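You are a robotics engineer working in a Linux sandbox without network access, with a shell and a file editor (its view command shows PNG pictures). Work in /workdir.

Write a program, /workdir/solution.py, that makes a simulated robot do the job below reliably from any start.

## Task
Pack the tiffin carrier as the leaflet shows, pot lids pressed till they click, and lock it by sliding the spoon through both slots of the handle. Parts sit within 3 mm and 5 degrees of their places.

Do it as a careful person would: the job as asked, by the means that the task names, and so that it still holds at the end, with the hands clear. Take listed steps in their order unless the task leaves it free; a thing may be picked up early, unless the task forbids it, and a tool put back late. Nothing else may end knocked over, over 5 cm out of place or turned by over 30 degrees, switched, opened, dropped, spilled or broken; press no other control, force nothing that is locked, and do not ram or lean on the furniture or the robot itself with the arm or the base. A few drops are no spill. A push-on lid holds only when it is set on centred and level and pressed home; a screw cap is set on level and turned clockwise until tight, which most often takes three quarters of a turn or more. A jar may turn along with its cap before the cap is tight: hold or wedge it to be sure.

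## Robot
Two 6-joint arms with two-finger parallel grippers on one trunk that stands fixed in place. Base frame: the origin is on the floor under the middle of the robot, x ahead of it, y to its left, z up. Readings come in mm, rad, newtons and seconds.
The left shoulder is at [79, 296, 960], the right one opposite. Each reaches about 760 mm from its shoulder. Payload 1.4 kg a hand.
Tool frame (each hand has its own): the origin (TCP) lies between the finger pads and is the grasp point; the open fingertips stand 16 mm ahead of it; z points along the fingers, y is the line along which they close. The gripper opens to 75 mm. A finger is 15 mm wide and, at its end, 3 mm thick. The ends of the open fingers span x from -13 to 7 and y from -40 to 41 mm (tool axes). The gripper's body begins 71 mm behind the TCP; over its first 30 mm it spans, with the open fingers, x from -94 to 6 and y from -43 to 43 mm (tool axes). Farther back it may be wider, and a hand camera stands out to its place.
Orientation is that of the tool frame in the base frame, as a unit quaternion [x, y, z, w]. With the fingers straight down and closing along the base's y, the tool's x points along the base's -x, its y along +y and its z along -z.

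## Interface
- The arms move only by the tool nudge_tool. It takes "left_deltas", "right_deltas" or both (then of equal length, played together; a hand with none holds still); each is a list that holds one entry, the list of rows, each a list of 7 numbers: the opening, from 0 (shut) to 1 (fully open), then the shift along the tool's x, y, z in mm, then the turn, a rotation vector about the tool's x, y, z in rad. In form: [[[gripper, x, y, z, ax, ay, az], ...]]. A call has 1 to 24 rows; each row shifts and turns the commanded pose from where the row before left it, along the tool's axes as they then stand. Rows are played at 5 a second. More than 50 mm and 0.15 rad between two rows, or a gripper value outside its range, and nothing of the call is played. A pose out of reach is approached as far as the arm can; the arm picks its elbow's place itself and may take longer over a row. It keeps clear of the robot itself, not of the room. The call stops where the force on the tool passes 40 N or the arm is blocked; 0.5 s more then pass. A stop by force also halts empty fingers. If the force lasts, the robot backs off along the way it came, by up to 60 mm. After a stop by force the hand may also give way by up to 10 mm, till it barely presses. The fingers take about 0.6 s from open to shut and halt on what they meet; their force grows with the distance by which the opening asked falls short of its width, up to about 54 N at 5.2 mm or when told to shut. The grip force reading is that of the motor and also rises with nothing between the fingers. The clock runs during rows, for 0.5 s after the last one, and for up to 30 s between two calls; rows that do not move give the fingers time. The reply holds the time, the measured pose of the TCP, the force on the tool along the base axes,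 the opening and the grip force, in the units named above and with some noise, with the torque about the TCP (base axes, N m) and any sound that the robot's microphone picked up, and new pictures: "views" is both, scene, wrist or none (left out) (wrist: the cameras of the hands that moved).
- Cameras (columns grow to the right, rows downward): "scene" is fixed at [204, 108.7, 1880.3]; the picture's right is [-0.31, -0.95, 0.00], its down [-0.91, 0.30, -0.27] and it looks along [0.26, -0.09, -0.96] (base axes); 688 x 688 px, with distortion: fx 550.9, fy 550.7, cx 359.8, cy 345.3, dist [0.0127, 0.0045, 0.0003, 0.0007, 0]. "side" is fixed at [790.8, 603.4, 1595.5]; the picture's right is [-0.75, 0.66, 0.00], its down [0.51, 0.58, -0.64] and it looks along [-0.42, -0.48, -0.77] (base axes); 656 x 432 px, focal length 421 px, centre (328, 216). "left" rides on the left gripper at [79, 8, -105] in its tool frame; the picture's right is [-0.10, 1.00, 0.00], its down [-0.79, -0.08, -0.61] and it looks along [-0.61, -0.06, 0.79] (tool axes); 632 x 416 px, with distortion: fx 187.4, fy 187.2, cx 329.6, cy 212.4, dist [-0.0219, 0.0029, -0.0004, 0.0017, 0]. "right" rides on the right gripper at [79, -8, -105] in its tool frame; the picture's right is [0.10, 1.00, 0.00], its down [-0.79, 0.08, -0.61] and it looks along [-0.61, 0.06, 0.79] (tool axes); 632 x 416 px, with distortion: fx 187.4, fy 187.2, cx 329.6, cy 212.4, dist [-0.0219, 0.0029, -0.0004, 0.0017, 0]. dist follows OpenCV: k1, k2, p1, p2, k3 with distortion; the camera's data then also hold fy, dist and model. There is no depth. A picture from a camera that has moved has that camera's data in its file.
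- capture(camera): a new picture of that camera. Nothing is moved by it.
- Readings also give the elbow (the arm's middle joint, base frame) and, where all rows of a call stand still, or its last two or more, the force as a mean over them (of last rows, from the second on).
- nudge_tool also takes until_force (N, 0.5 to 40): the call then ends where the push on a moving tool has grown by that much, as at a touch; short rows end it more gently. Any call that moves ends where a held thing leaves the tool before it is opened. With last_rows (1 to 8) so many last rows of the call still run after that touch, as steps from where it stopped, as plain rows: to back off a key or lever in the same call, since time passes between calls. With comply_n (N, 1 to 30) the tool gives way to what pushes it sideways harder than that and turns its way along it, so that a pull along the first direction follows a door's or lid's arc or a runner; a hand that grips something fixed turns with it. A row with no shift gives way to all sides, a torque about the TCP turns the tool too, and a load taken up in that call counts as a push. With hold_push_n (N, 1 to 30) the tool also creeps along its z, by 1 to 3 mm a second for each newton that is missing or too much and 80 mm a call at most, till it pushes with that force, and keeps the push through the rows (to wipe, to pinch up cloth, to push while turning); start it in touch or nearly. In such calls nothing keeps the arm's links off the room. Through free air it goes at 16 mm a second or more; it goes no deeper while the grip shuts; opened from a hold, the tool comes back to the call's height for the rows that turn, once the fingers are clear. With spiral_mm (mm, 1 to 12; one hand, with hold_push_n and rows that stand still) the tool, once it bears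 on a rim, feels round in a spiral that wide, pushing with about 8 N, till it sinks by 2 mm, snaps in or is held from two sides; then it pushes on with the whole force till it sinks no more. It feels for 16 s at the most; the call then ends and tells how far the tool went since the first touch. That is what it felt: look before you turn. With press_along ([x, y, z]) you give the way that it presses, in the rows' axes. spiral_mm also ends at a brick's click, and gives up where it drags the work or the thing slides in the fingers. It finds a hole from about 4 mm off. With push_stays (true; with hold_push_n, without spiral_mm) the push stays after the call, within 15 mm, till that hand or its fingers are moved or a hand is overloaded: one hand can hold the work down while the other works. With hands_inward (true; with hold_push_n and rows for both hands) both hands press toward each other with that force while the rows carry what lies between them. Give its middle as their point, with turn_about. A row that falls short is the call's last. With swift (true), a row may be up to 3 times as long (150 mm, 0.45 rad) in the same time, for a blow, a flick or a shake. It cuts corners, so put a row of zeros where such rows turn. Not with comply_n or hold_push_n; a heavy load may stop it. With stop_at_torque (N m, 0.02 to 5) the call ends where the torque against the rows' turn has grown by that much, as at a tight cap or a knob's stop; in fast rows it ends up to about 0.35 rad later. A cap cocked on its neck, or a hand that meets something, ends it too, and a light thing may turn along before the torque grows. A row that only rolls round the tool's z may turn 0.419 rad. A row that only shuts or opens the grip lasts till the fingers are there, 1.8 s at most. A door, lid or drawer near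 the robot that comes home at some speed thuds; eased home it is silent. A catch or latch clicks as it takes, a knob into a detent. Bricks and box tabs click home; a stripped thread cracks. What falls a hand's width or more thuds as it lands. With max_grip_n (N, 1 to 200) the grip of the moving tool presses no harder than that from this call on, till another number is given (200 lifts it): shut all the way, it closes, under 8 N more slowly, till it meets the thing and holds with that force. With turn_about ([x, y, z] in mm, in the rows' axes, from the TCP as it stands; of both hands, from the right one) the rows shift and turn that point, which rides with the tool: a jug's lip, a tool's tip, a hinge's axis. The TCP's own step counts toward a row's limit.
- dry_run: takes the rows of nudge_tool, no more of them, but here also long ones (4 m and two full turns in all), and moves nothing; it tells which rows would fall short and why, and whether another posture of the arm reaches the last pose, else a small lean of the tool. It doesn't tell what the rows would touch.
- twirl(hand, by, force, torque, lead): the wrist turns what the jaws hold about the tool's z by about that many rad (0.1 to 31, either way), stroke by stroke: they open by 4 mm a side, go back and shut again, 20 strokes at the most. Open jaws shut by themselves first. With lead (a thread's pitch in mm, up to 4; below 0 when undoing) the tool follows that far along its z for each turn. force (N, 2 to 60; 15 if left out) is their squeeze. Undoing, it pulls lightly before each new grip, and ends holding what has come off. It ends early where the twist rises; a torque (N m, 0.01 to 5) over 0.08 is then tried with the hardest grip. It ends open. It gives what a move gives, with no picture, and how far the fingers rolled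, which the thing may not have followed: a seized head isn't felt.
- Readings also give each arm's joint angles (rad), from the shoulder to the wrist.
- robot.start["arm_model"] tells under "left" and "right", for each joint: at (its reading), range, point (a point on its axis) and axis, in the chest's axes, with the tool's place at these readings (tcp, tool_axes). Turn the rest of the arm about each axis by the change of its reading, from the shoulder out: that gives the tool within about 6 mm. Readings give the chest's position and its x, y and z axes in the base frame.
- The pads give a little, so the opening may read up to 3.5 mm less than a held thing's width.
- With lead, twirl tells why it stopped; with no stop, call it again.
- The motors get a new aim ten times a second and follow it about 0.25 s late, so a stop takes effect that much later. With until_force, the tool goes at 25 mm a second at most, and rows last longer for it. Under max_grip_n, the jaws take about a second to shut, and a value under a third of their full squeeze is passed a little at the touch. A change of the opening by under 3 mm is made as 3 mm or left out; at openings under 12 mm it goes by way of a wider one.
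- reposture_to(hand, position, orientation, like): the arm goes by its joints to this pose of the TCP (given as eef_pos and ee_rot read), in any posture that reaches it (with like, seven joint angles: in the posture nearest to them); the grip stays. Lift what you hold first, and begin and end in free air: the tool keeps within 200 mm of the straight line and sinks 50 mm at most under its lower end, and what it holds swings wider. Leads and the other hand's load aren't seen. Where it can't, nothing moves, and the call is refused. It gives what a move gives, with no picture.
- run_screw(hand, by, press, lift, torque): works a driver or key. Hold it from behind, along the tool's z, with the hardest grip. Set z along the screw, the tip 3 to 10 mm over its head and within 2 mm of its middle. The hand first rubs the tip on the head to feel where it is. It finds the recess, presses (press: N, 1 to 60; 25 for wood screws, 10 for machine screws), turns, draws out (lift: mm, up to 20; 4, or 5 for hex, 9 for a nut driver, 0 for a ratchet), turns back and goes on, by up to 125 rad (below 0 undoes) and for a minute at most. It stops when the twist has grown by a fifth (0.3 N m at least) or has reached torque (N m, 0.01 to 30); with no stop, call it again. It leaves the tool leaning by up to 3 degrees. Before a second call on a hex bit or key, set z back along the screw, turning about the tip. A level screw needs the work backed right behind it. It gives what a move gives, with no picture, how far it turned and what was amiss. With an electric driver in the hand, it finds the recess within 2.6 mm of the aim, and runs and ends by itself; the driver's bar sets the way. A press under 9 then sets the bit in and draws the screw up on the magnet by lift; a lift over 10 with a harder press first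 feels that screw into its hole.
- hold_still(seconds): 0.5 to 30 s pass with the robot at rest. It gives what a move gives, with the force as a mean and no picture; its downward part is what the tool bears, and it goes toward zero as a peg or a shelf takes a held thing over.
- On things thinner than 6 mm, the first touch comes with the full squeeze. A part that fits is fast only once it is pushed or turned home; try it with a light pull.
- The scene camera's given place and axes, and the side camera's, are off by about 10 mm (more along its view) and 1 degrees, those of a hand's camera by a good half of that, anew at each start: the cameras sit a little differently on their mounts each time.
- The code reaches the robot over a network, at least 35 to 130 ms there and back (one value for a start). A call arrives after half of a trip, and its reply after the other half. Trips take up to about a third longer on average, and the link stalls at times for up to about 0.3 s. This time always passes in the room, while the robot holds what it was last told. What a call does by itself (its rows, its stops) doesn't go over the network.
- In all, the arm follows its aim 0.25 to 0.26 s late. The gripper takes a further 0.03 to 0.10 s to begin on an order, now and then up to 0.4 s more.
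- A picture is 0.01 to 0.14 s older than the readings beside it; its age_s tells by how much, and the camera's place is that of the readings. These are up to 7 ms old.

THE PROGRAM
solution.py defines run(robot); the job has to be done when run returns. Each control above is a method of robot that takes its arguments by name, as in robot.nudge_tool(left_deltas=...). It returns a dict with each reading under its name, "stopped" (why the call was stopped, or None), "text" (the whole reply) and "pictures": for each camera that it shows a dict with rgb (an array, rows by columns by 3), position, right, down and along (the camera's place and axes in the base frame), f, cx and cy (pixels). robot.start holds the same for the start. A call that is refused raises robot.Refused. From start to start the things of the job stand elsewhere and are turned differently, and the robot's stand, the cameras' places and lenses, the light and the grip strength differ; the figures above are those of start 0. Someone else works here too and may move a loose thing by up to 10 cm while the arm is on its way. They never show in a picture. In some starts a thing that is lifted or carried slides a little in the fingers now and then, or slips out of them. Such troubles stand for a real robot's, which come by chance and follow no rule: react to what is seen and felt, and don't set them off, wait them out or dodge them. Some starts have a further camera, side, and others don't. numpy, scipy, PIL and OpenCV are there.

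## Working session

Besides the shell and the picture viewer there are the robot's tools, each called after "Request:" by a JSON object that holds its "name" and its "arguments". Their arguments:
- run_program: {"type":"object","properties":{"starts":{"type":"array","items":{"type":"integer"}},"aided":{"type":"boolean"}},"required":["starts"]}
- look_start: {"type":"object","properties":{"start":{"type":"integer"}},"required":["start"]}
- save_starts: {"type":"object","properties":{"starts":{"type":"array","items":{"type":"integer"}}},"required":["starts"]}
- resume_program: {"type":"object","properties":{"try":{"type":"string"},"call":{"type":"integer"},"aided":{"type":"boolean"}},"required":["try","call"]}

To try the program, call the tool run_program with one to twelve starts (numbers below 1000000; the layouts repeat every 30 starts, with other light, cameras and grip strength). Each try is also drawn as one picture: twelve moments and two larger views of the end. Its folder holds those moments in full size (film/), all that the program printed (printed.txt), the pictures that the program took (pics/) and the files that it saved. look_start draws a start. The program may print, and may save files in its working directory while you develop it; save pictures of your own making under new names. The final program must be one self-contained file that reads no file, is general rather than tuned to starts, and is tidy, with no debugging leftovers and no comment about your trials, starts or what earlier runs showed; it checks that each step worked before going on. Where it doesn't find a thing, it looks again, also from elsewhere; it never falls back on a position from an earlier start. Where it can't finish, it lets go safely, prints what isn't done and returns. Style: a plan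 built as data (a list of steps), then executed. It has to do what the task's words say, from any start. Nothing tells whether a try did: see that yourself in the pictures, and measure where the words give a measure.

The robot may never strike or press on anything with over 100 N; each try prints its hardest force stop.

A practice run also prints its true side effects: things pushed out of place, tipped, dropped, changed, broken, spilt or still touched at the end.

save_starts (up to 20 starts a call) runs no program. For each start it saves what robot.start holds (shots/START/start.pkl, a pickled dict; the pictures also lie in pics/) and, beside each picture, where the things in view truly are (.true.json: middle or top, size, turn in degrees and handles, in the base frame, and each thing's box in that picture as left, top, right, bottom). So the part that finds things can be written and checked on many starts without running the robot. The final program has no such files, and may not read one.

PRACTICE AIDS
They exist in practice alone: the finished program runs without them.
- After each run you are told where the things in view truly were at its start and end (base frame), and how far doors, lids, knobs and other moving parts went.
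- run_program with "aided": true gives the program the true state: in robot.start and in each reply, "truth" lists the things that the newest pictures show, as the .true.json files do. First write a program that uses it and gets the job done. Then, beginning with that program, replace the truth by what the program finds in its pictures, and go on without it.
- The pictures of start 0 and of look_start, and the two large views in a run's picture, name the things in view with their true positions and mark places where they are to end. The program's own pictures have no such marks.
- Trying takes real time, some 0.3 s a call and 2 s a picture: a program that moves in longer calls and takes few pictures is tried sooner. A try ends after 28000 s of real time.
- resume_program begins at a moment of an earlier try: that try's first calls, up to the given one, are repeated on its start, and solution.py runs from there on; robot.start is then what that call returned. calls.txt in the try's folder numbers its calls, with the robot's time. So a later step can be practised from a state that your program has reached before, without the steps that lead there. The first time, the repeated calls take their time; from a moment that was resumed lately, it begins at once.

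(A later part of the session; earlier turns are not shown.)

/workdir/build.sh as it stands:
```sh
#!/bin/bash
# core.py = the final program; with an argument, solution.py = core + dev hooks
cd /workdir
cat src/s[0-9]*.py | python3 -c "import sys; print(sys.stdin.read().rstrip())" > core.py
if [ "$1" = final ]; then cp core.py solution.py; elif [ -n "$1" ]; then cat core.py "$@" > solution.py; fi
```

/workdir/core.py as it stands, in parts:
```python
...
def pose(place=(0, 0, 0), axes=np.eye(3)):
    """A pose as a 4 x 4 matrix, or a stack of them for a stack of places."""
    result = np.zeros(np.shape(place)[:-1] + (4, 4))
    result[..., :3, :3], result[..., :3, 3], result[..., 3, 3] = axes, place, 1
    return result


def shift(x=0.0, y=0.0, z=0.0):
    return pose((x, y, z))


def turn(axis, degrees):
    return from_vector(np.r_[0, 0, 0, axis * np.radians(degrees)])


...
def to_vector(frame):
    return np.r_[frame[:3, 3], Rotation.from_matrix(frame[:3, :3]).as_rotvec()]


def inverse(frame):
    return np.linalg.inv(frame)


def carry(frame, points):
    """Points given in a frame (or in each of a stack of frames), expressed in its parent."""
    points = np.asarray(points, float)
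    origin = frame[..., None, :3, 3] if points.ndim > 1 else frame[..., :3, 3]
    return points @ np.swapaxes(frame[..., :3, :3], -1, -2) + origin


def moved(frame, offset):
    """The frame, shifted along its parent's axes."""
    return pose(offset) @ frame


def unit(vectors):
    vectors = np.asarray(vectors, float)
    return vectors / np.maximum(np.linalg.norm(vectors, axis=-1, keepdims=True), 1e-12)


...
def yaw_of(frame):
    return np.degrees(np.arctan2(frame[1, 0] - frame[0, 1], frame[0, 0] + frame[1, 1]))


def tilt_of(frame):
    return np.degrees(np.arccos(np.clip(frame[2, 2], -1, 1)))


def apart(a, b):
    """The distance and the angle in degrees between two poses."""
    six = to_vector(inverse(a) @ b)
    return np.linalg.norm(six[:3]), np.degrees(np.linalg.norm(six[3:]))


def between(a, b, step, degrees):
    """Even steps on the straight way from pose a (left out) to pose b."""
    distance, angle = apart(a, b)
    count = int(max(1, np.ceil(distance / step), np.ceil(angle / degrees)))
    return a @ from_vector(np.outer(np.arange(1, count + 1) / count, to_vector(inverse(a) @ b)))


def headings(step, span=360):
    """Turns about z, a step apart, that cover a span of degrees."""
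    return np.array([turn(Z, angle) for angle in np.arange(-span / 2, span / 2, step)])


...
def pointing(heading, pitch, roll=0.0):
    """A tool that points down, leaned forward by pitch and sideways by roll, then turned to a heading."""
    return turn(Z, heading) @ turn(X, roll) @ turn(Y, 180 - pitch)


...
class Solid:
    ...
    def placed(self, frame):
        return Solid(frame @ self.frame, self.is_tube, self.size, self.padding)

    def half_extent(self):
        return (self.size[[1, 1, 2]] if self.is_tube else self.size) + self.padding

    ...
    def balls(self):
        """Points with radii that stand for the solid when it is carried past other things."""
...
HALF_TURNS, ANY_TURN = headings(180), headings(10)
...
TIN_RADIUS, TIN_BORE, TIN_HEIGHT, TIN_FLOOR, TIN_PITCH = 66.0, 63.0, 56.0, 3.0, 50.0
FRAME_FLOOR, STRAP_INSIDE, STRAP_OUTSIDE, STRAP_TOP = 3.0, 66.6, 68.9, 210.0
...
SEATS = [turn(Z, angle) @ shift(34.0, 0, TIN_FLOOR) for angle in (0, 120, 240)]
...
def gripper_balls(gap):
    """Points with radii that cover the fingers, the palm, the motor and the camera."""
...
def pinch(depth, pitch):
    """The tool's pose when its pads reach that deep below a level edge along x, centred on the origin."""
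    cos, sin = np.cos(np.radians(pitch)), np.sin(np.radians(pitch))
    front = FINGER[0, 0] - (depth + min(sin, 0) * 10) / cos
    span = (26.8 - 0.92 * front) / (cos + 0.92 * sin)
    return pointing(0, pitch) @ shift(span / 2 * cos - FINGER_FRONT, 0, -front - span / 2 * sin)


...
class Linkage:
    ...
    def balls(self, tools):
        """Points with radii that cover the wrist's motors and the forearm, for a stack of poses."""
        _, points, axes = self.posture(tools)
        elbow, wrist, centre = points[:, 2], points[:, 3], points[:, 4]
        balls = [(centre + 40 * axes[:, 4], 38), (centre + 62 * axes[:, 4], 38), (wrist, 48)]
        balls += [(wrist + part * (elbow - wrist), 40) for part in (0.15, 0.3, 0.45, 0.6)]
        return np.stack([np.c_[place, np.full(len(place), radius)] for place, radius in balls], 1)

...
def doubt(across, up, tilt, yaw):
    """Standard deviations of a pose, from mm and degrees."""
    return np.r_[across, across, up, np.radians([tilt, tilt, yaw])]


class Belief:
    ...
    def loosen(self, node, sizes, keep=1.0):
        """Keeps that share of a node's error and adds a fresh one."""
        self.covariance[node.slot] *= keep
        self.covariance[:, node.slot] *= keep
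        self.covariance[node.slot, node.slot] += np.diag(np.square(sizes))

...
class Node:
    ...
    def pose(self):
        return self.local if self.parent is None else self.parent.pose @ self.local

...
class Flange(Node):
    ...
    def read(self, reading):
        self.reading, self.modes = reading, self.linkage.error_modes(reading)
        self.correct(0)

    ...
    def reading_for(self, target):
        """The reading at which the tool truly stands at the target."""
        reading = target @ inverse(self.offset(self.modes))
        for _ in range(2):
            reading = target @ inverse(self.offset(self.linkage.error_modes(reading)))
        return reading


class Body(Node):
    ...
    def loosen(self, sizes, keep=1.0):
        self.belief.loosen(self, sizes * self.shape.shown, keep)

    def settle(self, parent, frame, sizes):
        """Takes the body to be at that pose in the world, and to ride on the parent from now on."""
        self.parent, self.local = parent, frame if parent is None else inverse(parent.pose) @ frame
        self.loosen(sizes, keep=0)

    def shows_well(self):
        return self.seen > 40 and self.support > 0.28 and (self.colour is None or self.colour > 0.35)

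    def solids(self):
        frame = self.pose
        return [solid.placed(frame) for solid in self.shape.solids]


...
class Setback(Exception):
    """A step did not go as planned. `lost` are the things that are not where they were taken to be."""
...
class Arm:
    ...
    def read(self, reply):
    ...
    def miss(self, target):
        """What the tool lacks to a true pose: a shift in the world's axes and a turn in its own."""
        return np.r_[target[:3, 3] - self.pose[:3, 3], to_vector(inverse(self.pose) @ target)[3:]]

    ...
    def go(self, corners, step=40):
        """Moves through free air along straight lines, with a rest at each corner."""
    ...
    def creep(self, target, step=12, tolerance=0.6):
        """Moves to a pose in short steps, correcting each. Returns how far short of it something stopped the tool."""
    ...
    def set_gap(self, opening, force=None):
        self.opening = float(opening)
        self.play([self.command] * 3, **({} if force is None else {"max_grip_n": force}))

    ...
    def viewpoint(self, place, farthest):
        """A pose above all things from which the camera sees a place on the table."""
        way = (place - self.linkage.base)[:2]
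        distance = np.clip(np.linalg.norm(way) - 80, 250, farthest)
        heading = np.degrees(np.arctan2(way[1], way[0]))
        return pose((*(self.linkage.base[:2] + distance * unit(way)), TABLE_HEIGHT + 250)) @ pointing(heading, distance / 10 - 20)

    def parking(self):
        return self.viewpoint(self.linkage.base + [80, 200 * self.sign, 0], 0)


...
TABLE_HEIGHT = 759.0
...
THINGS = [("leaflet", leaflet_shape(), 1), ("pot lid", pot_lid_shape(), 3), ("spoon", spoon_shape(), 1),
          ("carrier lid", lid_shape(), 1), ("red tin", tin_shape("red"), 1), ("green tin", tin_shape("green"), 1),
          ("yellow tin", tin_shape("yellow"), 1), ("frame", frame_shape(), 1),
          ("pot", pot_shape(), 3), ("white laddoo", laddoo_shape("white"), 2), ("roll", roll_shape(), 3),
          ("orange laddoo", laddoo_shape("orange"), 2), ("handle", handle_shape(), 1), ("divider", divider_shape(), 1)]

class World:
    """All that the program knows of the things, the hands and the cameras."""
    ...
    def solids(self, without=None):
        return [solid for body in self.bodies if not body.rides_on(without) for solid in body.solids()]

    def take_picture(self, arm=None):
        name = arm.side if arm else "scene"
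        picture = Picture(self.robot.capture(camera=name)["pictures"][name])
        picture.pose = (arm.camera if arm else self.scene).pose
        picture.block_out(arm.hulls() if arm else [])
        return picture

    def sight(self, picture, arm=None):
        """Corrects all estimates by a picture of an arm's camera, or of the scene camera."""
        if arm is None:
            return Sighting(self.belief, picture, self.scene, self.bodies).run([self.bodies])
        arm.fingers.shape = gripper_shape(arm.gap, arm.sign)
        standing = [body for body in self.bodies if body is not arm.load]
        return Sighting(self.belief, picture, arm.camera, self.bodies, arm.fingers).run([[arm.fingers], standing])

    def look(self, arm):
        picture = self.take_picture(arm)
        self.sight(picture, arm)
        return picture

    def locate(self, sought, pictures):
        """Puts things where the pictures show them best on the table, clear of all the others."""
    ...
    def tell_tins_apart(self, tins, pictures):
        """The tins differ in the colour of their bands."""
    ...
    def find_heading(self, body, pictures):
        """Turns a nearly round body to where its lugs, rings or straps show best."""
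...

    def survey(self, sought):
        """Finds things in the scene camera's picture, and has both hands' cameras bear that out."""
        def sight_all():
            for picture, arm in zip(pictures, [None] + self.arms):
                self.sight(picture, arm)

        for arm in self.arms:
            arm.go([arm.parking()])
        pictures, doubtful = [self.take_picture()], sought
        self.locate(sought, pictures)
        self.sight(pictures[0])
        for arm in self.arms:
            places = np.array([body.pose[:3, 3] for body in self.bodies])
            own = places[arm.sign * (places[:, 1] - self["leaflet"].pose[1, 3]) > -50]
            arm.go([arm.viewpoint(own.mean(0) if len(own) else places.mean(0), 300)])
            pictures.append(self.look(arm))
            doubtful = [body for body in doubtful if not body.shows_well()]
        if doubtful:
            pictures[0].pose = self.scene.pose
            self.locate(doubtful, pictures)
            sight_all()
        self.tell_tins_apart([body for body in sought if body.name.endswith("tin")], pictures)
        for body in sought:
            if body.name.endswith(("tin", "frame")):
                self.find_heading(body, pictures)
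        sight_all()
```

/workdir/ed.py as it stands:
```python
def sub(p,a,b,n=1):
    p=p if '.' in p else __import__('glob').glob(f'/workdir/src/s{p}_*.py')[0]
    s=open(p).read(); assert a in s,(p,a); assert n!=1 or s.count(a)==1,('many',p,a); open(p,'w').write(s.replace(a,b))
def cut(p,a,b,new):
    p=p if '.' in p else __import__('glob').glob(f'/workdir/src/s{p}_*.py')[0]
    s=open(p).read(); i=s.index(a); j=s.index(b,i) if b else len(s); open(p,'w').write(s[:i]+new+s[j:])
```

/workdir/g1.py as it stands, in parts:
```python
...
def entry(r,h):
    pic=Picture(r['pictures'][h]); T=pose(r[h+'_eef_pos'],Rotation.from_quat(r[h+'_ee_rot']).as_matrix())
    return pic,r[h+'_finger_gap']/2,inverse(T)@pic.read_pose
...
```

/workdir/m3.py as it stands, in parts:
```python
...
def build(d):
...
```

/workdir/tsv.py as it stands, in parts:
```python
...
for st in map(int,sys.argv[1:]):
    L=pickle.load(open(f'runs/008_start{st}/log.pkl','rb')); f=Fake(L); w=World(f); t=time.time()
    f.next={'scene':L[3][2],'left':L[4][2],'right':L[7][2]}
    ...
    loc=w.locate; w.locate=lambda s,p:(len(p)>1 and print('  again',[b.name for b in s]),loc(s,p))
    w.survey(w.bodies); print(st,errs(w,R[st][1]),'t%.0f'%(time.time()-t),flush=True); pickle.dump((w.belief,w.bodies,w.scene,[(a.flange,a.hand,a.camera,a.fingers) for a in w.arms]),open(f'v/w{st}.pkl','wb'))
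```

```bash
cd /workdir && export OMP_NUM_THREADS=1; python3 - <<'EOF'
from ed import *
cut('7','    def survey(self',None,'''    def glance(self, arm, place, farthest):
        """A parked hand goes out to look at a place, and comes back."""
        arm.go([arm.viewpoint(place, farthest)])
        picture = self.look(arm)
        arm.go([arm.parking()])
        return picture

    def survey(self, sought):
        """With the arms parked, finds things in the scene's picture and has the hands' cameras bear that out."""
        pictures, doubtful = [self.take_picture()], sought
        for farthest in 300, 470, 400, 470, 350:
            self.locate(doubtful, pictures)
            self.sight(pictures[0])
            for arm in self.arms:
                own = [body.pose[:3, 3] for body in doubtful if arm.sign * body.pose[1, 3] >= 0]
                if own:
                    pictures.append(self.glance(arm, np.mean(own, 0) if farthest == 300 else own[0], farthest))
                    doubtful = [body for body in doubtful if not body.shows_well()]
            if not doubtful:
                break
        self.tell_tins_apart([body for body in sought if body.name.endswith("tin")], pictures)
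        for body in sought:
            if body.name.endswith(("tin", "frame")):
                self.find_heading(body, pictures)
        if doubtful:
            raise Setback(f"the {doubtful[0].name} is nowhere to be seen", doubtful)


''')
EOF
cat > src/s8_planning.py <<'EOF'
# ---------------------------------------------------------------- planning

AMPLE = 25.0


def clearance(arm, tools, gap, solids, load=None):
    """For a stack of the tool's poses, how far the arm and its load stay from solids and from the table."""
    own = gripper_balls(gap) if load is None else np.r_[gripper_balls(gap), load]
    wrist = arm.linkage.balls(tools)
    points = np.concatenate([carry(tools, own[:, :3]), wrist[..., :3]], 1).reshape(-1, 3).astype(np.float32)
    radii = np.tile(np.r_[own[:, 3], wrist[0, :, 3]], len(tools)).astype(np.float32)
    x, y, z = np.ascontiguousarray(points.T)
    least = np.minimum(2 * (z - radii - TABLE_HEIGHT) + 2, AMPLE)
    for solid in solids:
        centre, half = solid.frame[:3, 3], np.abs(solid.frame[:3, :3]) @ solid.half_extent() + AMPLE
        near = np.flatnonzero(np.abs(y - np.float32(centre[1])) - radii < half[1])
        for column, k in (z, 2), (x, 0):
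            near = near[np.abs(column[near] - centre[k]) - radii[near] < half[k]]
        if len(near):
            least[near] = np.minimum(least[near], solid.distance(points[near]) - radii[near])
    return least.reshape(len(tools), -1).min(1)


def drawn_back(tools, distance):
    """The tool, moved up as steeply as it can while its pads slide along what lies between them."""
    across = tools[..., :3, 1]
    return moved(tools, distance * unit(Z - across * across[..., 2:]))


def strain(arm, paths, gap, solids, wanted):
    """How near each path, a row of the tool's poses, comes to the arm's limits and to obstacles."""
    flat = paths.reshape((-1,) + paths.shape[-3:])
    room = np.full(len(flat), -1.0)
    likely = np.flatnonzero(arm.linkage.room(flat[:, 0]) > -25)
    room[likely] = arm.room(flat[likely]).min(1)
    cost, reached = np.full(len(flat), np.inf), np.flatnonzero(room > 1.5)
    if len(reached):
        clear = clearance(arm, flat[reached].reshape(-1, 4, 4), gap, solids).reshape(len(reached), -1).min(1)
        cost[reached] = 10 * np.exp(-room[reached] / 4) + 10 * np.exp(-np.maximum(clear, -4) / wanted)
    return cost.reshape(paths.shape[:-3])


def route(arm, goal, solids):
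    """The corners of a clear way to a goal, each with the least clearance on the way to it. A load stays level."""
    start = arm.pose
    load = arm.load and np.concatenate([solid.placed(arm.load.local).balls() for solid in arm.load.shape.solids])
    gap = arm.gap if arm.load else max(arm.gap, arm.opening)
    random = np.random.default_rng(1)
    nodes = [start, goal]
    for end in start, goal:
        backward = unit(-end[:3, 2] * [1, 1, 0] + 0.3 * end[:3, 0] * [1, 1, 0])
        nodes += [moved(end, way * far + Z * up)
                  for way, far in ((X, 0), (-X, 50), (-X, 110), (backward, 50), (backward, 110)) for up in (0, 40, 100)][1:]
    for end in [start, goal] * 50:
        place = start[:3, 3] + random.random() * (goal - start)[:3, 3] + random.uniform((-180, -60, 0), (20, 60, 130))
        axes = turn(Z, random.uniform(-100, 100)) @ end if arm.load else pointing(*random.uniform((-60, 10), (60, 40)))
        nodes.append(pose(place, axes[:3, :3]))
    nodes = np.array(nodes)
    clear = clearance(arm, nodes, gap, solids, load)
    least = min(4, clear[0] - 1, clear[1] - 1)
    nodes = nodes[(np.arange(len(nodes)) < 2) | (clear > least + 2) & (arm.room(nodes) > 3)]
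    cosine = (np.einsum("aij,bij->ab", nodes[:, :3, :3], nodes[:, :3, :3]) - 1) / 2
    costs = np.linalg.norm(nodes[:, None, :3, 3] - nodes[:, :3, 3], axis=-1) + 60 * np.arccos(np.clip(cosine, -1, 1)) + 50
    tried = {}
    while True:
        total, previous = dijkstra(costs, indices=0, return_predecessors=True)
        if not np.isfinite(total[1]):
            raise Setback(f"the {arm.side} arm finds no clear way")
        legs = [(previous[1], 1)]
        while legs[0][0]:
            legs.insert(0, (previous[legs[0][0]], legs[0][0]))
        untried = [leg for leg in legs if leg not in tried]
        if not untried:
            return [(nodes[b], tried[a, b]) for a, b in legs]
        for a, b in untried:
            steps = between(nodes[a], nodes[b], 12, 4)
            clear = clearance(arm, steps, gap, solids, load) if arm.room(steps).min() > 0.5 else np.array([-99.0])
            tried[a, b] = clear.min()
            costs[a, b] += 150 * np.exp(-clear / 5).sum() if clear.min() > least else np.inf


EOF
cat > src/s9_job.py <<'EOF'
# ---------------------------------------------------------------- how each part is handled

@dataclass
class Handling:
    """The tool's poses on a part to choose from, the part's width between the pads, and the gaps and force to use."""
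    grips: np.ndarray
    width: float
    force: float
    spare: float = 12.0
    release: float = 4.0
    drops: tuple = (0,)


def pinches(edges, depths, pitches, rolls=(0,)):
    return np.array([edge @ turn(X, roll) @ pinch(depth, pitch)
                     for edge, depth, pitch, roll in product(edges, depths, pitches, rolls)])


def both_ways(edges):
    return [edge @ way for edge in edges for way in HALF_TURNS]


TIN_RIMS = both_ways([way @ shift(0, 64, TIN_HEIGHT) for way in headings(10) if abs(way[1, 1]) < 0.9])
TIN = Handling(pinches(TIN_RIMS, [20], range(10, 51, 10)), 3, 200, spare=24, release=12)
HANDLING = {
    "red tin": TIN, "green tin": TIN, "yellow tin": TIN,
    "pot": Handling(pinches([shift(z=35)], [12], range(0, 51, 5)), 40, 15, drops=(0, 4)),
    "pot lid": Handling(pinches([shift(z=11)], [8], range(0, 51, 5)), 45.4, 15),
    "divider": Handling(pinches(both_ways([turn(Z, 45) @ shift(x, 0, 36) for x in (25, 35)]), [16], range(10, 51, 10)),
                        2.6, 200, spare=20, release=10),
    "orange laddoo": Handling(pinches([shift(z=17.7)], [4], range(0, 51, 10), (-10, 0, 10)), 38, 4, drops=(10, 15, 20, 25)),
    "roll": Handling(pinches([shift(0, y, 10.3) @ turn(Z, 90) for y in (-12, 0, 12)], [5], range(0, 51, 10), range(-30, 31, 10)),
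                     21, 4, drops=(0, 5, 10, 15)),
    "carrier lid": Handling(pinches([shift(z=24)], [13], range(10, 51, 5)), 28.4, 40, spare=16, release=10),
    "handle": Handling(pinches([shift(z=70.3) @ turn(Z, 90)], [10], range(0, 51, 10), range(-60, 61, 15)), 17, 200,
                       spare=18, release=12),
    "spoon": Handling(pinches(both_ways([shift(0, -48, 2.5) @ turn(Z, 90)]), [9], range(20, 71, 10)), 10.2, 200,
                      spare=16, release=10),
}
HANDLING["white laddoo"] = HANDLING["orange laddoo"]


@dataclass
class Step:
    """A part goes to a pose in the frame of its base, coming by way of offsets from there."""
    name: str
    base: str
    place: np.ndarray
    entry: tuple


@dataclass
class Way:
    """Which arm takes which part with what grip. The turns are those that leave the part as it is."""
    cost: float
    arm: Arm
    part: Body
    grip: np.ndarray
    pick_turn: np.ndarray
    put_turn: np.ndarray
    drop: float


def from_above(height):
    return (0, 0, height), (0, 0, 0)


def between_the_straps(level, height):
    return (-110, 0, height - level), (-40, 0, height - level), (0, 0, height - level), (0, 0, 0)


PLAN = [
    Step("red tin", "frame", shift(z=FRAME_FLOOR), between_the_straps(FRAME_FLOOR, 175)),
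    *[Step("pot", "red tin", pose(seat[:3, 3]), from_above(65)) for seat in SEATS[::-1]],
    *[Step("pot lid", "red tin", pose(seat[:3, 3] + 30 * Z), from_above(35)) for seat in SEATS[::-1]],
    Step("green tin", "red tin", shift(z=TIN_PITCH), between_the_straps(53, 175)),
    Step("divider", "green tin", shift(z=TIN_FLOOR), from_above(65)),
    *[Step("orange laddoo", "green tin", shift(0, y, TIN_FLOOR), from_above(65)) for y in (35, -35)],
    *[Step("white laddoo", "green tin", shift(x, 0, TIN_FLOOR), from_above(65)) for x in (35, -35)],
    Step("yellow tin", "green tin", shift(z=TIN_PITCH), between_the_straps(103, 175)),
    *[Step("roll", "yellow tin", shift(x, 0, TIN_FLOOR), from_above(65)) for x in (-34, 0, 34)],
    Step("carrier lid", "yellow tin", shift(z=TIN_PITCH), between_the_straps(153, 167)),
    Step("handle", "frame", shift(z=170), from_above(48)),
    Step("spoon", "frame", shift(0, -38, 181), ((0, -165, 0), (0, 0, 0))),
]


# ---------------------------------------------------------------- the job

class Job:
    """Carries out the steps of the plan."""

    HOVER = 55.0

    def __init__(self, robot):
        self.world = World(robot)
        self.frame = self.world["frame"]

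    def goal(self, step):
        """Where a step's part belongs. A base that is alike from both sides is taken as it faces the robot."""
        base = self.world[step.base]
        return min(base.pose @ base.shape.turns, key=lambda frame: abs(yaw_of(frame))) @ step.place

    def choose(self, step, parts):
        """The easiest way to do a step with one of the parts."""
        world, handling, ways = self.world, HANDLING[step.name], []
        turns, goal = parts[0].shape.turns, self.goal(step)
        offsets = np.array(step.entry, float) @ goal[:3, :3].T
        offsets = np.concatenate([between(pose(b), pose(a), 35, 1)[:, :3, 3] for a, b in zip(offsets, offsets[1:])])
        for arm in world.arms:
            picks = []
            for part in parts:
                tools = part.pose @ turns[:, None] @ handling.grips
                paths = np.stack([tools, drawn_back(tools, 25), drawn_back(tools, self.HOVER), moved(tools, self.HOVER * Z)], 2)
                picks.append(strain(arm, paths, handling.width + handling.spare, world.solids(), 4))
            if not np.isfinite(picks).any():
                continue
            for drop in handling.drops:
                tools = moved(goal @ turns[:, None] @ handling.grips, drop * Z)
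                paths = np.stack([tools, drawn_back(tools, 30)] + [moved(tools, offset - drop * Z * (offset[2] > 50)) for offset in offsets], 2)
                puts = strain(arm, paths, handling.width + handling.release, world.solids(parts[0]), 2) + 0.5 * drop
                for part, pick in zip(parts, picks):
                    k = np.argmin(pick.min(0) + puts.min(0))
                    ways.append(Way(pick[:, k].min() + puts[:, k].min(), arm, part, handling.grips[k],
                                    turns[pick[:, k].argmin()], turns[puts[:, k].argmin()], drop))
        way = min(ways, key=lambda way: way.cost, default=None)
        if way is None or not np.isfinite(way.cost):
            raise Setback(f"the {step.name} is out of reach")
        return way

    def travel(self, arm, goal):
        """Moves by a clear way: briskly where there is room, else in corrected steps."""
        corners = []
        for corner, clear in route(arm, goal, self.world.solids(arm.load)) + [(None, 0)]:
            if clear > 12:
                corners.append(corner)
                continue
            if corners:
                arm.go(corners, 25 if arm.load else 40)
                corners = []
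            if corner is not None and arm.creep(corner, step=30 + 4 * clear, tolerance=3):
                raise Setback(f"something is in the way of the {arm.side} hand")

    def park(self, arm):
        if apart(arm.pose, arm.parking())[0] > 60:
            self.travel(arm, arm.parking())

    def watch(self, arm, *bodies):
        """Looks closely at things, any of which may have been moved a little."""
        for body in bodies:
            body.loosen(doubt(1.5, 1.5, 2, 2) if body is arm.load else doubt(1.5, 0.1, 0.1, 1.5))
        picture = self.world.look(arm)
        for body in bodies:
            if not body.shows_well():
                raise Setback(f"the {body.name} is not where it was", [body])
        return picture

    def take(self, way):
        arm, part, handling = way.arm, way.part, HANDLING[way.part.name]
        part.settle(part.parent, part.pose @ way.pick_turn, doubt(2, 0.3, 0.3, 2) if tilt_of(part.pose) < 3 else doubt(2, 2, 2, 2))
        arm.opening = handling.width + handling.spare
        self.travel(arm, drawn_back(part.pose @ way.grip, self.HOVER))
        for distance in 20, 0:
            self.watch(arm, part)
            if arm.creep(drawn_back(part.pose @ way.grip, distance), step=20, tolerance=0.6 + distance / 10):
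                raise Setback(f"the fingers came down on the {part.name}", [part])
        arm.set_gap(0, handling.force)
        if abs(arm.gap - handling.width + 1) > 4:
            raise Setback(f"the fingers missed the {part.name}", [part])
        off_centre = (inverse(arm.pose) @ part.pose @ way.grip)[1, 3]
        part.settle(arm.hand, moved(part.pose, -off_centre * arm.pose[:3, 1]), doubt(0.5, 0.5, 1, 1))
        arm.load = part
        arm.go([moved(arm.pose, self.HOVER * Z)], 12)
        self.watch(arm, part)

    def put(self, way, step):
        arm, part, handling, base = way.arm, way.part, HANDLING[step.name], self.world[step.base]

        def tool_at(offset):
            goal = self.goal(step)
            return goal @ pose(offset) @ way.put_turn @ inverse(part.local)

        self.travel(arm, tool_at(step.entry[0]))
        for offset in [*step.entry[1:-1], (0, 0, min(step.entry[-2][2] - 25, way.drop + 30)), (0, 0, way.drop + 8), (0, 0, way.drop)]:
            self.watch(arm, part, self.frame)
            short = arm.creep(tool_at(offset))
            if short:
                raise Setback(f"the {part.name} is stuck {short:.0f} mm short")
        part.settle(base, moved(part.pose, -way.drop * Z), doubt(2, 1, 2, 2))
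        arm.load = None
        arm.set_gap(handling.width + handling.release)
        arm.creep(drawn_back(arm.pose, 30), step=15, tolerance=3)
        self.watch(arm, part, self.frame)

    def do(self, step):
        parts = [body for body in self.world.bodies if body.name == step.name and body.parent is None]
        way = self.choose(step, parts)
        for arm in self.world.arms:
            if arm is not way.arm:
                self.park(arm)
        self.take(way)
        self.put(way, step)

    def begin(self):
        for arm in self.world.arms:
            arm.go([arm.parking()])
        self.world.survey(self.world.bodies)


def run(robot):
    job = Job(robot)
    job.begin()
    for step in PLAN:
        job.do(step)
EOF
cat > hooks.py <<'EOF'


# ================= DEV HOOKS =================
import pickle, time, base64, zlib, traceback, os
np.set_printoptions(precision=1, suppress=True, linewidth=200)
class G: robot = None; calls = 0; looks = 0; f = None; t0 = time.time(); last = None
def log(*a, loud=False):
    print(*a, file=G.f, flush=True)
    if loud: print(*a)
class Proxy:
    start = property(lambda s: G.robot.start)
    def __getattr__(s, name):
        if name.startswith('__'): raise AttributeError(name)
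        def call(**k):
            r = getattr(G.robot, name)(**k); G.calls += 1; G.last = r
            if name == 'capture': G.data = r['pictures'][k['camera']]
            return r
        return call
def six(T): v = to_vector(T); return np.r_[v[:3], np.degrees(v[3:])]
def wrap(cls, name, after=None, before=None):
    f = getattr(cls, name)
    def g(*a, **k):
        if before: before(*a, **k)
        try: r = f(*a, **k)
        except Setback as e:
            if after and name in ('play',): after('STOP ' + str(e), *a, **k)
            raise
        if after: after(r, *a, **k)
        return r
    setattr(cls, name, g)
BASEKEYS = ('stopped', 'text', 'time_s', 'pictures', 'chest')
def a_play(r, arm, commands, **k):
    c = commands[-1]; rd = arm.flange.reading; L = G.last
    extra = {a: b for a, b in L.items() if not a.startswith(BASEKEYS + ('left_', 'right_')) and 'allow' not in a}
    log(f' c{G.calls} t{L["time_s"]:.0f} {arm.side[0]} n{len(commands)} at', arm.pose[:3, 3], 'lag', c[:3, 3] - rd[:3, 3], six(inverse(rd) @ c)[3:], 'F', arm.force, f'gap {arm.gap} {L[arm.side + "_finger_force"]}', r or '', extra or '', k or '')
wrap(Arm, 'play', a_play)
def a_creep(r, arm, target, *a, **k): m = arm.miss(target); log('  creep ->', m[:3], np.degrees(m[3:]), 'short %.1f' % r if r else '')
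wrap(Arm, 'creep', a_creep)
def b_sight(w, picture, arm=None):
    G.before = {b: b.local.copy() for b in w.bodies}; G.hb = arm.pose if arm else None; G.looks += 1
    if DUMP:
        rob = w.robot; pickle.dump((zlib.compress(pickle.dumps((w, arm))), G.data, G.last.get('truth')), open(f'L{G.looks:03d}.pkl', 'wb'))
def a_sight(r, w, picture, arm=None):
    txt = ''
    for b in w.bodies:
        d = six(inverse(G.before[b]) @ b.local)
        if b in G.focus or (b.seen > 150 and b.support < .25): txt += f' | {b.name} {b.seen:.0f} s{b.support:.2f} c{-1 if b.colour is None else b.colour:.1f} d{d}'
    log(f'  LOOK {G.looks} c{G.calls}', arm.side[0] + ' hand%s fg%.2f' % (six(inverse(G.hb) @ arm.pose), arm.fingers.support) if arm else 'scene', txt); G.focus = ()
    if DUMP: pickle.dump((picture.pose, [(b.name, b.pose, b.seen, b.support) for b in w.bodies], arm and (arm.pose, arm.gap, arm.sign)), open(f'P{G.looks:03d}.pkl', 'wb'))
G.focus = ()
wrap(World, 'sight', a_sight, b_sight)
wrap(Job, 'watch', None, lambda job, arm, *b, **k: setattr(G, 'focus', b))
wrap(World, 'locate', None, lambda w, s, p: log(' locate', [b.name for b in s] if len(s) < 9 else 'all', len(p)))
def describe(T):
    z = T[:3, 2]; y = T[:3, 1]; h = np.degrees(np.arctan2(-y[0], y[1])); zz = inverse(turn(Z, h))[:3, :3] @ z
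    return 'h%.0f p%.0f r%.0f' % (h, np.degrees(np.arcsin(zz[0])), np.degrees(np.arcsin(y[2])))
def a_choose(way, job, step, *a, **k):
    log(f' WAY {step.name} {way.arm.side} cost {way.cost:.1f} drop {way.drop} from', way.part.pose[:3, 3], 'pick', describe(way.part.pose @ way.pick_turn @ way.grip), 'put', describe(job.goal(step) @ way.put_turn @ way.grip), 'grip', way.grip[:3, 3])
wrap(Job, 'choose', a_choose)
def report(job):
    F = job.frame.pose
    log('  FRAME', six(F), *[f'| {b.name} {six(inverse(F) @ b.pose)}' for b in job.world.bodies if b.parent is not None][-99:])
def run(robot):
    G.robot = robot; G.f = open('log.txt', 'w'); first = 0
    try:
        if STATE:
            job, first, G.calls, G.looks = pickle.loads(zlib.decompress(base64.b64decode(STATE)))
        else:
            job = Job(Proxy()); job.begin()
        for k in range(first, min(LAST + 1, len(PLAN))):
            open(f'S{k:02d}.bin', 'wb').write(zlib.compress(pickle.dumps((job, k, G.calls, G.looks))))
            log(f'STEP {k} {PLAN[k].name} call {G.calls} real {time.time() - G.t0:.0f}')
            job.do(PLAN[k]); report(job)
        k = LAST + 1; open(f'S{k:02d}.bin', 'wb').write(zlib.compress(pickle.dumps((job, k, G.calls, G.looks))))
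        log('DONE call', G.calls, loud=True)
    except Exception:
        log(traceback.format_exc()[-700:], loud=True)
EOF
cat > mk.py <<'EOF'
# mk.py LAST [run step]: builds the dev solution.py; with run and step it holds the state saved before that step
import sys,base64,subprocess,re,os
subprocess.run(['./build.sh']); state=''
if len(sys.argv)>3:
    import glob; d=glob.glob(f'runs/{sys.argv[2]}*')[0]; k=int(sys.argv[3]); state=base64.b64encode(open(f'{d}/S{k:02d}.bin','rb').read()).decode()
    print(d,[l for l in open(d+'/log.txt') if l.startswith((f'STEP {k} ','DONE'))])
extra=open('extra.py').read() if os.environ.get('X') else ''
open('solution.py','w').write(open('core.py').read()+open('hooks.py').read()+extra+f'\nLAST={sys.argv[1]}\nDUMP={os.environ.get("DUMP",1)}\nSTATE="{state}"\n')
EOF
cat > tp.py <<'EOF'
# offline: plan the whole job from a surveyed world, with routes
from core import *
import pickle,sys,time
np.set_printoptions(precision=0,suppress=True,linewidth=170)
exec(open('hooks.py').read()[open('hooks.py').read().index('def describe'):open('hooks.py').read().index('def a_choose')])
class Fake:
    def __init__(s,L): s.start=L[0][2]
for st in map(int,sys.argv[1:]):
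    L=pickle.load(open(f'runs/008_start{st}/log.pkl','rb')); job=Job(Fake(L)); w=job.world
    w.belief,w.bodies,w.scene,A=pickle.load(open(f'v/w{st}.pkl','rb')); job.frame=w['frame']
    for a,n in zip(w.arms,A): a.flange,a.hand,a.camera,a.fingers=n; a.belief=w.belief
    def jump(arm,T): arm.flange.read(arm.flange.reading_for(T))
    def trav(arm,T):
        try: r=route(arm,T,w.solids(arm.load)); s=str([round(float(c)) for _,c in r])
        except Setback as e: s='NOWAY'
        jump(arm,T); return s
    for a in w.arms: jump(a,a.parking())
    for step in PLAN:
        t=time.time(); parts=[b for b in w.bodies if b.name==step.name and b.parent is None]
        try: way=job.choose(step,parts)
        except Setback as e: print(e); parts[0].settle(w[step.base],job.goal(step),np.zeros(6)); continue
        t1=time.time(); arm,part=way.arm,way.part; H=HANDLING[step.name]; part.local=part.local@way.pick_turn; T=part.pose@way.grip; arm.gap=arm.opening=H.width+H.spare
        r1=trav(arm,drawn_back(T,55)); jump(arm,T); part.settle(arm.hand,part.pose,np.zeros(6)); arm.load=part; arm.gap=H.width; jump(arm,moved(T,55*Z))
        P=job.goal(step)@way.put_turn@way.grip; r2=trav(arm,job.goal(step)@pose(step.entry[0])@way.put_turn@way.grip)
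        part.settle(w[step.base],job.goal(step)@way.put_turn,np.zeros(6)); arm.load=None; jump(arm,drawn_back(moved(P,way.drop*Z),30))
        print(f'{step.name[:8]:8} {arm.side[0]} c{way.cost:.0f} d{way.drop}',describe(T),'>',describe(P),r1,r2,'t%.1f %.1f'%(t1-t,time.time()-t1))
EOF
./build.sh; python3 tp.py 5
```

```text
red tin  l c1 d0 h-70 p40 r0 > h-71 p40 r-0 NOWAY [13] t0.0 0.1
pot      l c9 d0 h-60 p40 r-0 > h-71 p40 r-0 [7] [15, 14] t0.3 0.2
pot      r c9 d0 h30 p40 r-0 > h69 p40 r0 NOWAY [21, 14] t0.2 0.4
pot      r c5 d0 h40 p30 r0 > h19 p30 r-0 [6, 14] [18, 6] t0.1 1.2
pot lid  l c10 d0 h-50 p40 r-0 > h-71 p40 r-0 [9, 24] [19, 13] t0.2 0.4
pot lid  r c7 d0 h10 p35 r-0 > h79 p35 r0 [2, 25] [25, 2] t0.1 1.6
pot lid  r c3 d0 h-30 p30 r-0 > h9 p30 r-0 [8, 25] [19, 10] t0.1 1.7
green ti l c1 d0 h-61 p50 r0 > h-61 p50 r-0 [11, 25] [25, 25] t0.1 0.4
divider  r c1 d0 h44 p50 r-0 > h44 p50 r-0 [11, 19, 25] [25, 14, 12] t0.0 2.8
orange l r c15 d25 h-10 p50 r-10 > h69 p50 r-10 [10, 23] [20, 13] t0.2 1.3
orange l r c16 d25 h-10 p50 r10 > h-51 p50 r10 [14, 24] [25, 12] t0.3 1.6
white la r c15 d20 h-30 p40 r-0 > h-1 p40 r-0 [13, 25] [25, 19] t0.2 1.1
white la r c13 d15 h-10 p30 r0 > h-1 p30 r-0 [15, 15] [25, 23] t0.3 1.4
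yellow t r c1 d0 h59 p40 r0 > h59 p40 r0 [25, 25] [18] t0.2 0.3
roll     r c15 d15 h-91 p40 r0 > h89 p40 r0 [22, 25] [25, 17] t0.2 0.9
roll     r c9 d10 h-91 p40 r-10 > h89 p40 r-10 [11, 11] [22, 25] t0.1 1.5
roll     r c18 d10 h-91 p40 r-20 > h89 p40 r-20 [20, 25] [25, 17] t0.1 1.6
carrier  l c6 d0 h-10 p50 r0 > h-21 p50 r-0 [2, 23, 25] [14, 8] t0.1 2.1
handle   r c1 d0 h89 p-0 r-60 > h89 p-0 r-60 [-8, 25] [25, 8] t0.1 1.5
the spoon is out of reach
```

```bash
cd /workdir && ls && wc -l src/*.py && cat build.sh mk.py hooks.py ed.py
```

```text
a1.py
a2.py
build.sh
cams.pkl
core.py
crop.py
dev.py
e1.py
e2.py
e3.py
e4.py
e5.py
e6.py
e7.py
ed.py
explib.py
fit0.py
fs.py
fs2.py
fs3.py
g1.pkl
g1.py
geo.py
hooks.py
kin.py
m1.py
m2.py
m3.py
mk.py
mont.py
params.json
pics
reg.pkl
runs
shots
solution.py
src
start0
t.py
tp.py
ts.py
tsv.py
tw.py
v
  268 src/s1_geometry.py
  213 src/s2_parts.py
  127 src/s3_pictures.py
   70 src/s4_arms.py
  236 src/s5_belief.py
   72 src/s6_search.py
  246 src/s7_world.py
   81 src/s8_planning.py
  214 src/s9_job.py
 1527 total
#!/bin/bash
# core.py = the final program; with an argument, solution.py = core + dev hooks
cd /workdir
cat src/s[0-9]*.py | python3 -c "import sys; print(sys.stdin.read().rstrip())" > core.py
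if [ "$1" = final ]; then cp core.py solution.py; elif [ -n "$1" ]; then cat core.py "$@" > solution.py; fi
# mk.py LAST [run step]: builds the dev solution.py; with run and step it holds the state saved before that step
import sys,base64,subprocess,re,os
subprocess.run(['./build.sh']); state=''
if len(sys.argv)>3:
    import glob; d=glob.glob(f'runs/{sys.argv[2]}*')[0]; k=int(sys.argv[3]); state=base64.b64encode(open(f'{d}/S{k:02d}.bin','rb').read()).decode()
    print(d,[l for l in open(d+'/log.txt') if l.startswith((f'STEP {k} ','DONE'))])
extra=open('extra.py').read() if os.environ.get('X') else ''
open('solution.py','w').write(open('core.py').read()+open('hooks.py').read()+extra+f'\nLAST={sys.argv[1]}\nDUMP={os.environ.get("DUMP",1)}\nSTATE="{state}"\n')


# ================= DEV HOOKS =================
import pickle, time, base64, zlib, traceback, os
np.set_printoptions(precision=1, suppress=True, linewidth=200)
class G: robot = None; calls = 0; looks = 0; f = None; t0 = time.time(); last = None
def log(*a, loud=False):
    print(*a, file=G.f, flush=True)
    if loud: print(*a)
class Proxy:
    start = property(lambda s: G.robot.start)
    def __getattr__(s, name):
        if name.startswith('__'): raise AttributeError(name)
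        def call(**k):
            r = getattr(G.robot, name)(**k); G.calls += 1; G.last = r
            if name == 'capture': G.data = r['pictures'][k['camera']]
            return r
        return call
def six(T): v = to_vector(T); return np.r_[v[:3], np.degrees(v[3:])]
def wrap(cls, name, after=None, before=None):
    f = getattr(cls, name)
    def g(*a, **k):
        if before: before(*a, **k)
        try: r = f(*a, **k)
        except Setback as e:
            if after and name in ('play',): after('STOP ' + str(e), *a, **k)
            raise
        if after: after(r, *a, **k)
        return r
    setattr(cls, name, g)
BASEKEYS = ('stopped', 'text', 'time_s', 'pictures', 'chest')
def a_play(r, arm, commands, **k):
    c = commands[-1]; rd = arm.flange.reading; L = G.last
    extra = {a: b for a, b in L.items() if not a.startswith(BASEKEYS + ('left_', 'right_')) and 'allow' not in a}
    log(f' c{G.calls} t{L["time_s"]:.0f} {arm.side[0]} n{len(commands)} at', arm.pose[:3, 3], 'lag', c[:3, 3] - rd[:3, 3], six(inverse(rd) @ c)[3:], 'F', arm.force, f'gap {arm.gap} {L[arm.side + "_finger_force"]}', r or '', extra or '', k or '')
wrap(Arm, 'play', a_play)
def a_creep(r, arm, target, *a, **k): m = arm.miss(target); log('  creep ->', m[:3], np.degrees(m[3:]), 'short %.1f' % r if r else '')
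wrap(Arm, 'creep', a_creep)
def b_sight(w, picture, arm=None):
    G.before = {b: b.local.copy() for b in w.bodies}; G.hb = arm.pose if arm else None; G.looks += 1
    if DUMP:
        rob = w.robot; pickle.dump((zlib.compress(pickle.dumps((w, arm))), G.data, G.last.get('truth')), open(f'L{G.looks:03d}.pkl', 'wb'))
def a_sight(r, w, picture, arm=None):
    txt = ''
    for b in w.bodies:
        d = six(inverse(G.before[b]) @ b.local)
        if b in G.focus or (b.seen > 150 and b.support < .25): txt += f' | {b.name} {b.seen:.0f} s{b.support:.2f} c{-1 if b.colour is None else b.colour:.1f} d{d}'
    log(f'  LOOK {G.looks} c{G.calls}', arm.side[0] + ' hand%s fg%.2f' % (six(inverse(G.hb) @ arm.pose), arm.fingers.support) if arm else 'scene', txt); G.focus = ()
    if DUMP: pickle.dump((picture.pose, [(b.name, b.pose, b.seen, b.support) for b in w.bodies], arm and (arm.pose, arm.gap, arm.sign)), open(f'P{G.looks:03d}.pkl', 'wb'))
G.focus = ()
wrap(World, 'sight', a_sight, b_sight)
wrap(Job, 'watch', None, lambda job, arm, *b, **k: setattr(G, 'focus', b))
wrap(World, 'locate', None, lambda w, s, p: log(' locate', [b.name for b in s] if len(s) < 9 else 'all', len(p)))
def describe(T):
    z = T[:3, 2]; y = T[:3, 1]; h = np.degrees(np.arctan2(-y[0], y[1])); zz = inverse(turn(Z, h))[:3, :3] @ z
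    return 'h%.0f p%.0f r%.0f' % (h, np.degrees(np.arcsin(zz[0])), np.degrees(np.arcsin(y[2])))
def a_choose(way, job, step, *a, **k):
    log(f' WAY {step.name} {way.arm.side} cost {way.cost:.1f} drop {way.drop} from', way.part.pose[:3, 3], 'pick', describe(way.part.pose @ way.pick_turn @ way.grip), 'put', describe(job.goal(step) @ way.put_turn @ way.grip), 'grip', way.grip[:3, 3])
wrap(Job, 'choose', a_choose)
def report(job):
    F = job.frame.pose
    log('  FRAME', six(F), *[f'| {b.name} {six(inverse(F) @ b.pose)}' for b in job.world.bodies if b.parent is not None][-99:])
def run(robot):
    G.robot = robot; G.f = open('log.txt', 'w'); first = 0
    try:
        if STATE:
            job, first, G.calls, G.looks = pickle.loads(zlib.decompress(base64.b64decode(STATE)))
        else:
            job = Job(Proxy()); job.begin()
        for k in range(first, min(LAST + 1, len(PLAN))):
            open(f'S{k:02d}.bin', 'wb').write(zlib.compress(pickle.dumps((job, k, G.calls, G.looks))))
            log(f'STEP {k} {PLAN[k].name} call {G.calls} real {time.time() - G.t0:.0f}')
            job.do(PLAN[k]); report(job)
        k = LAST + 1; open(f'S{k:02d}.bin', 'wb').write(zlib.compress(pickle.dumps((job, k, G.calls, G.looks))))
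        log('DONE call', G.calls, loud=True)
    except Exception:
        log(traceback.format_exc()[-700:], loud=True)
def sub(p,a,b,n=1):
    p=p if '.' in p else __import__('glob').glob(f'/workdir/src/s{p}_*.py')[0]
    s=open(p).read(); assert a in s,(p,a); assert n!=1 or s.count(a)==1,('many',p,a); open(p,'w').write(s.replace(a,b))
def cut(p,a,b,new):
    p=p if '.' in p else __import__('glob').glob(f'/workdir/src/s{p}_*.py')[0]
    s=open(p).read(); i=s.index(a); j=s.index(b,i) if b else len(s); open(p,'w').write(s[:i]+new+s[j:])
```

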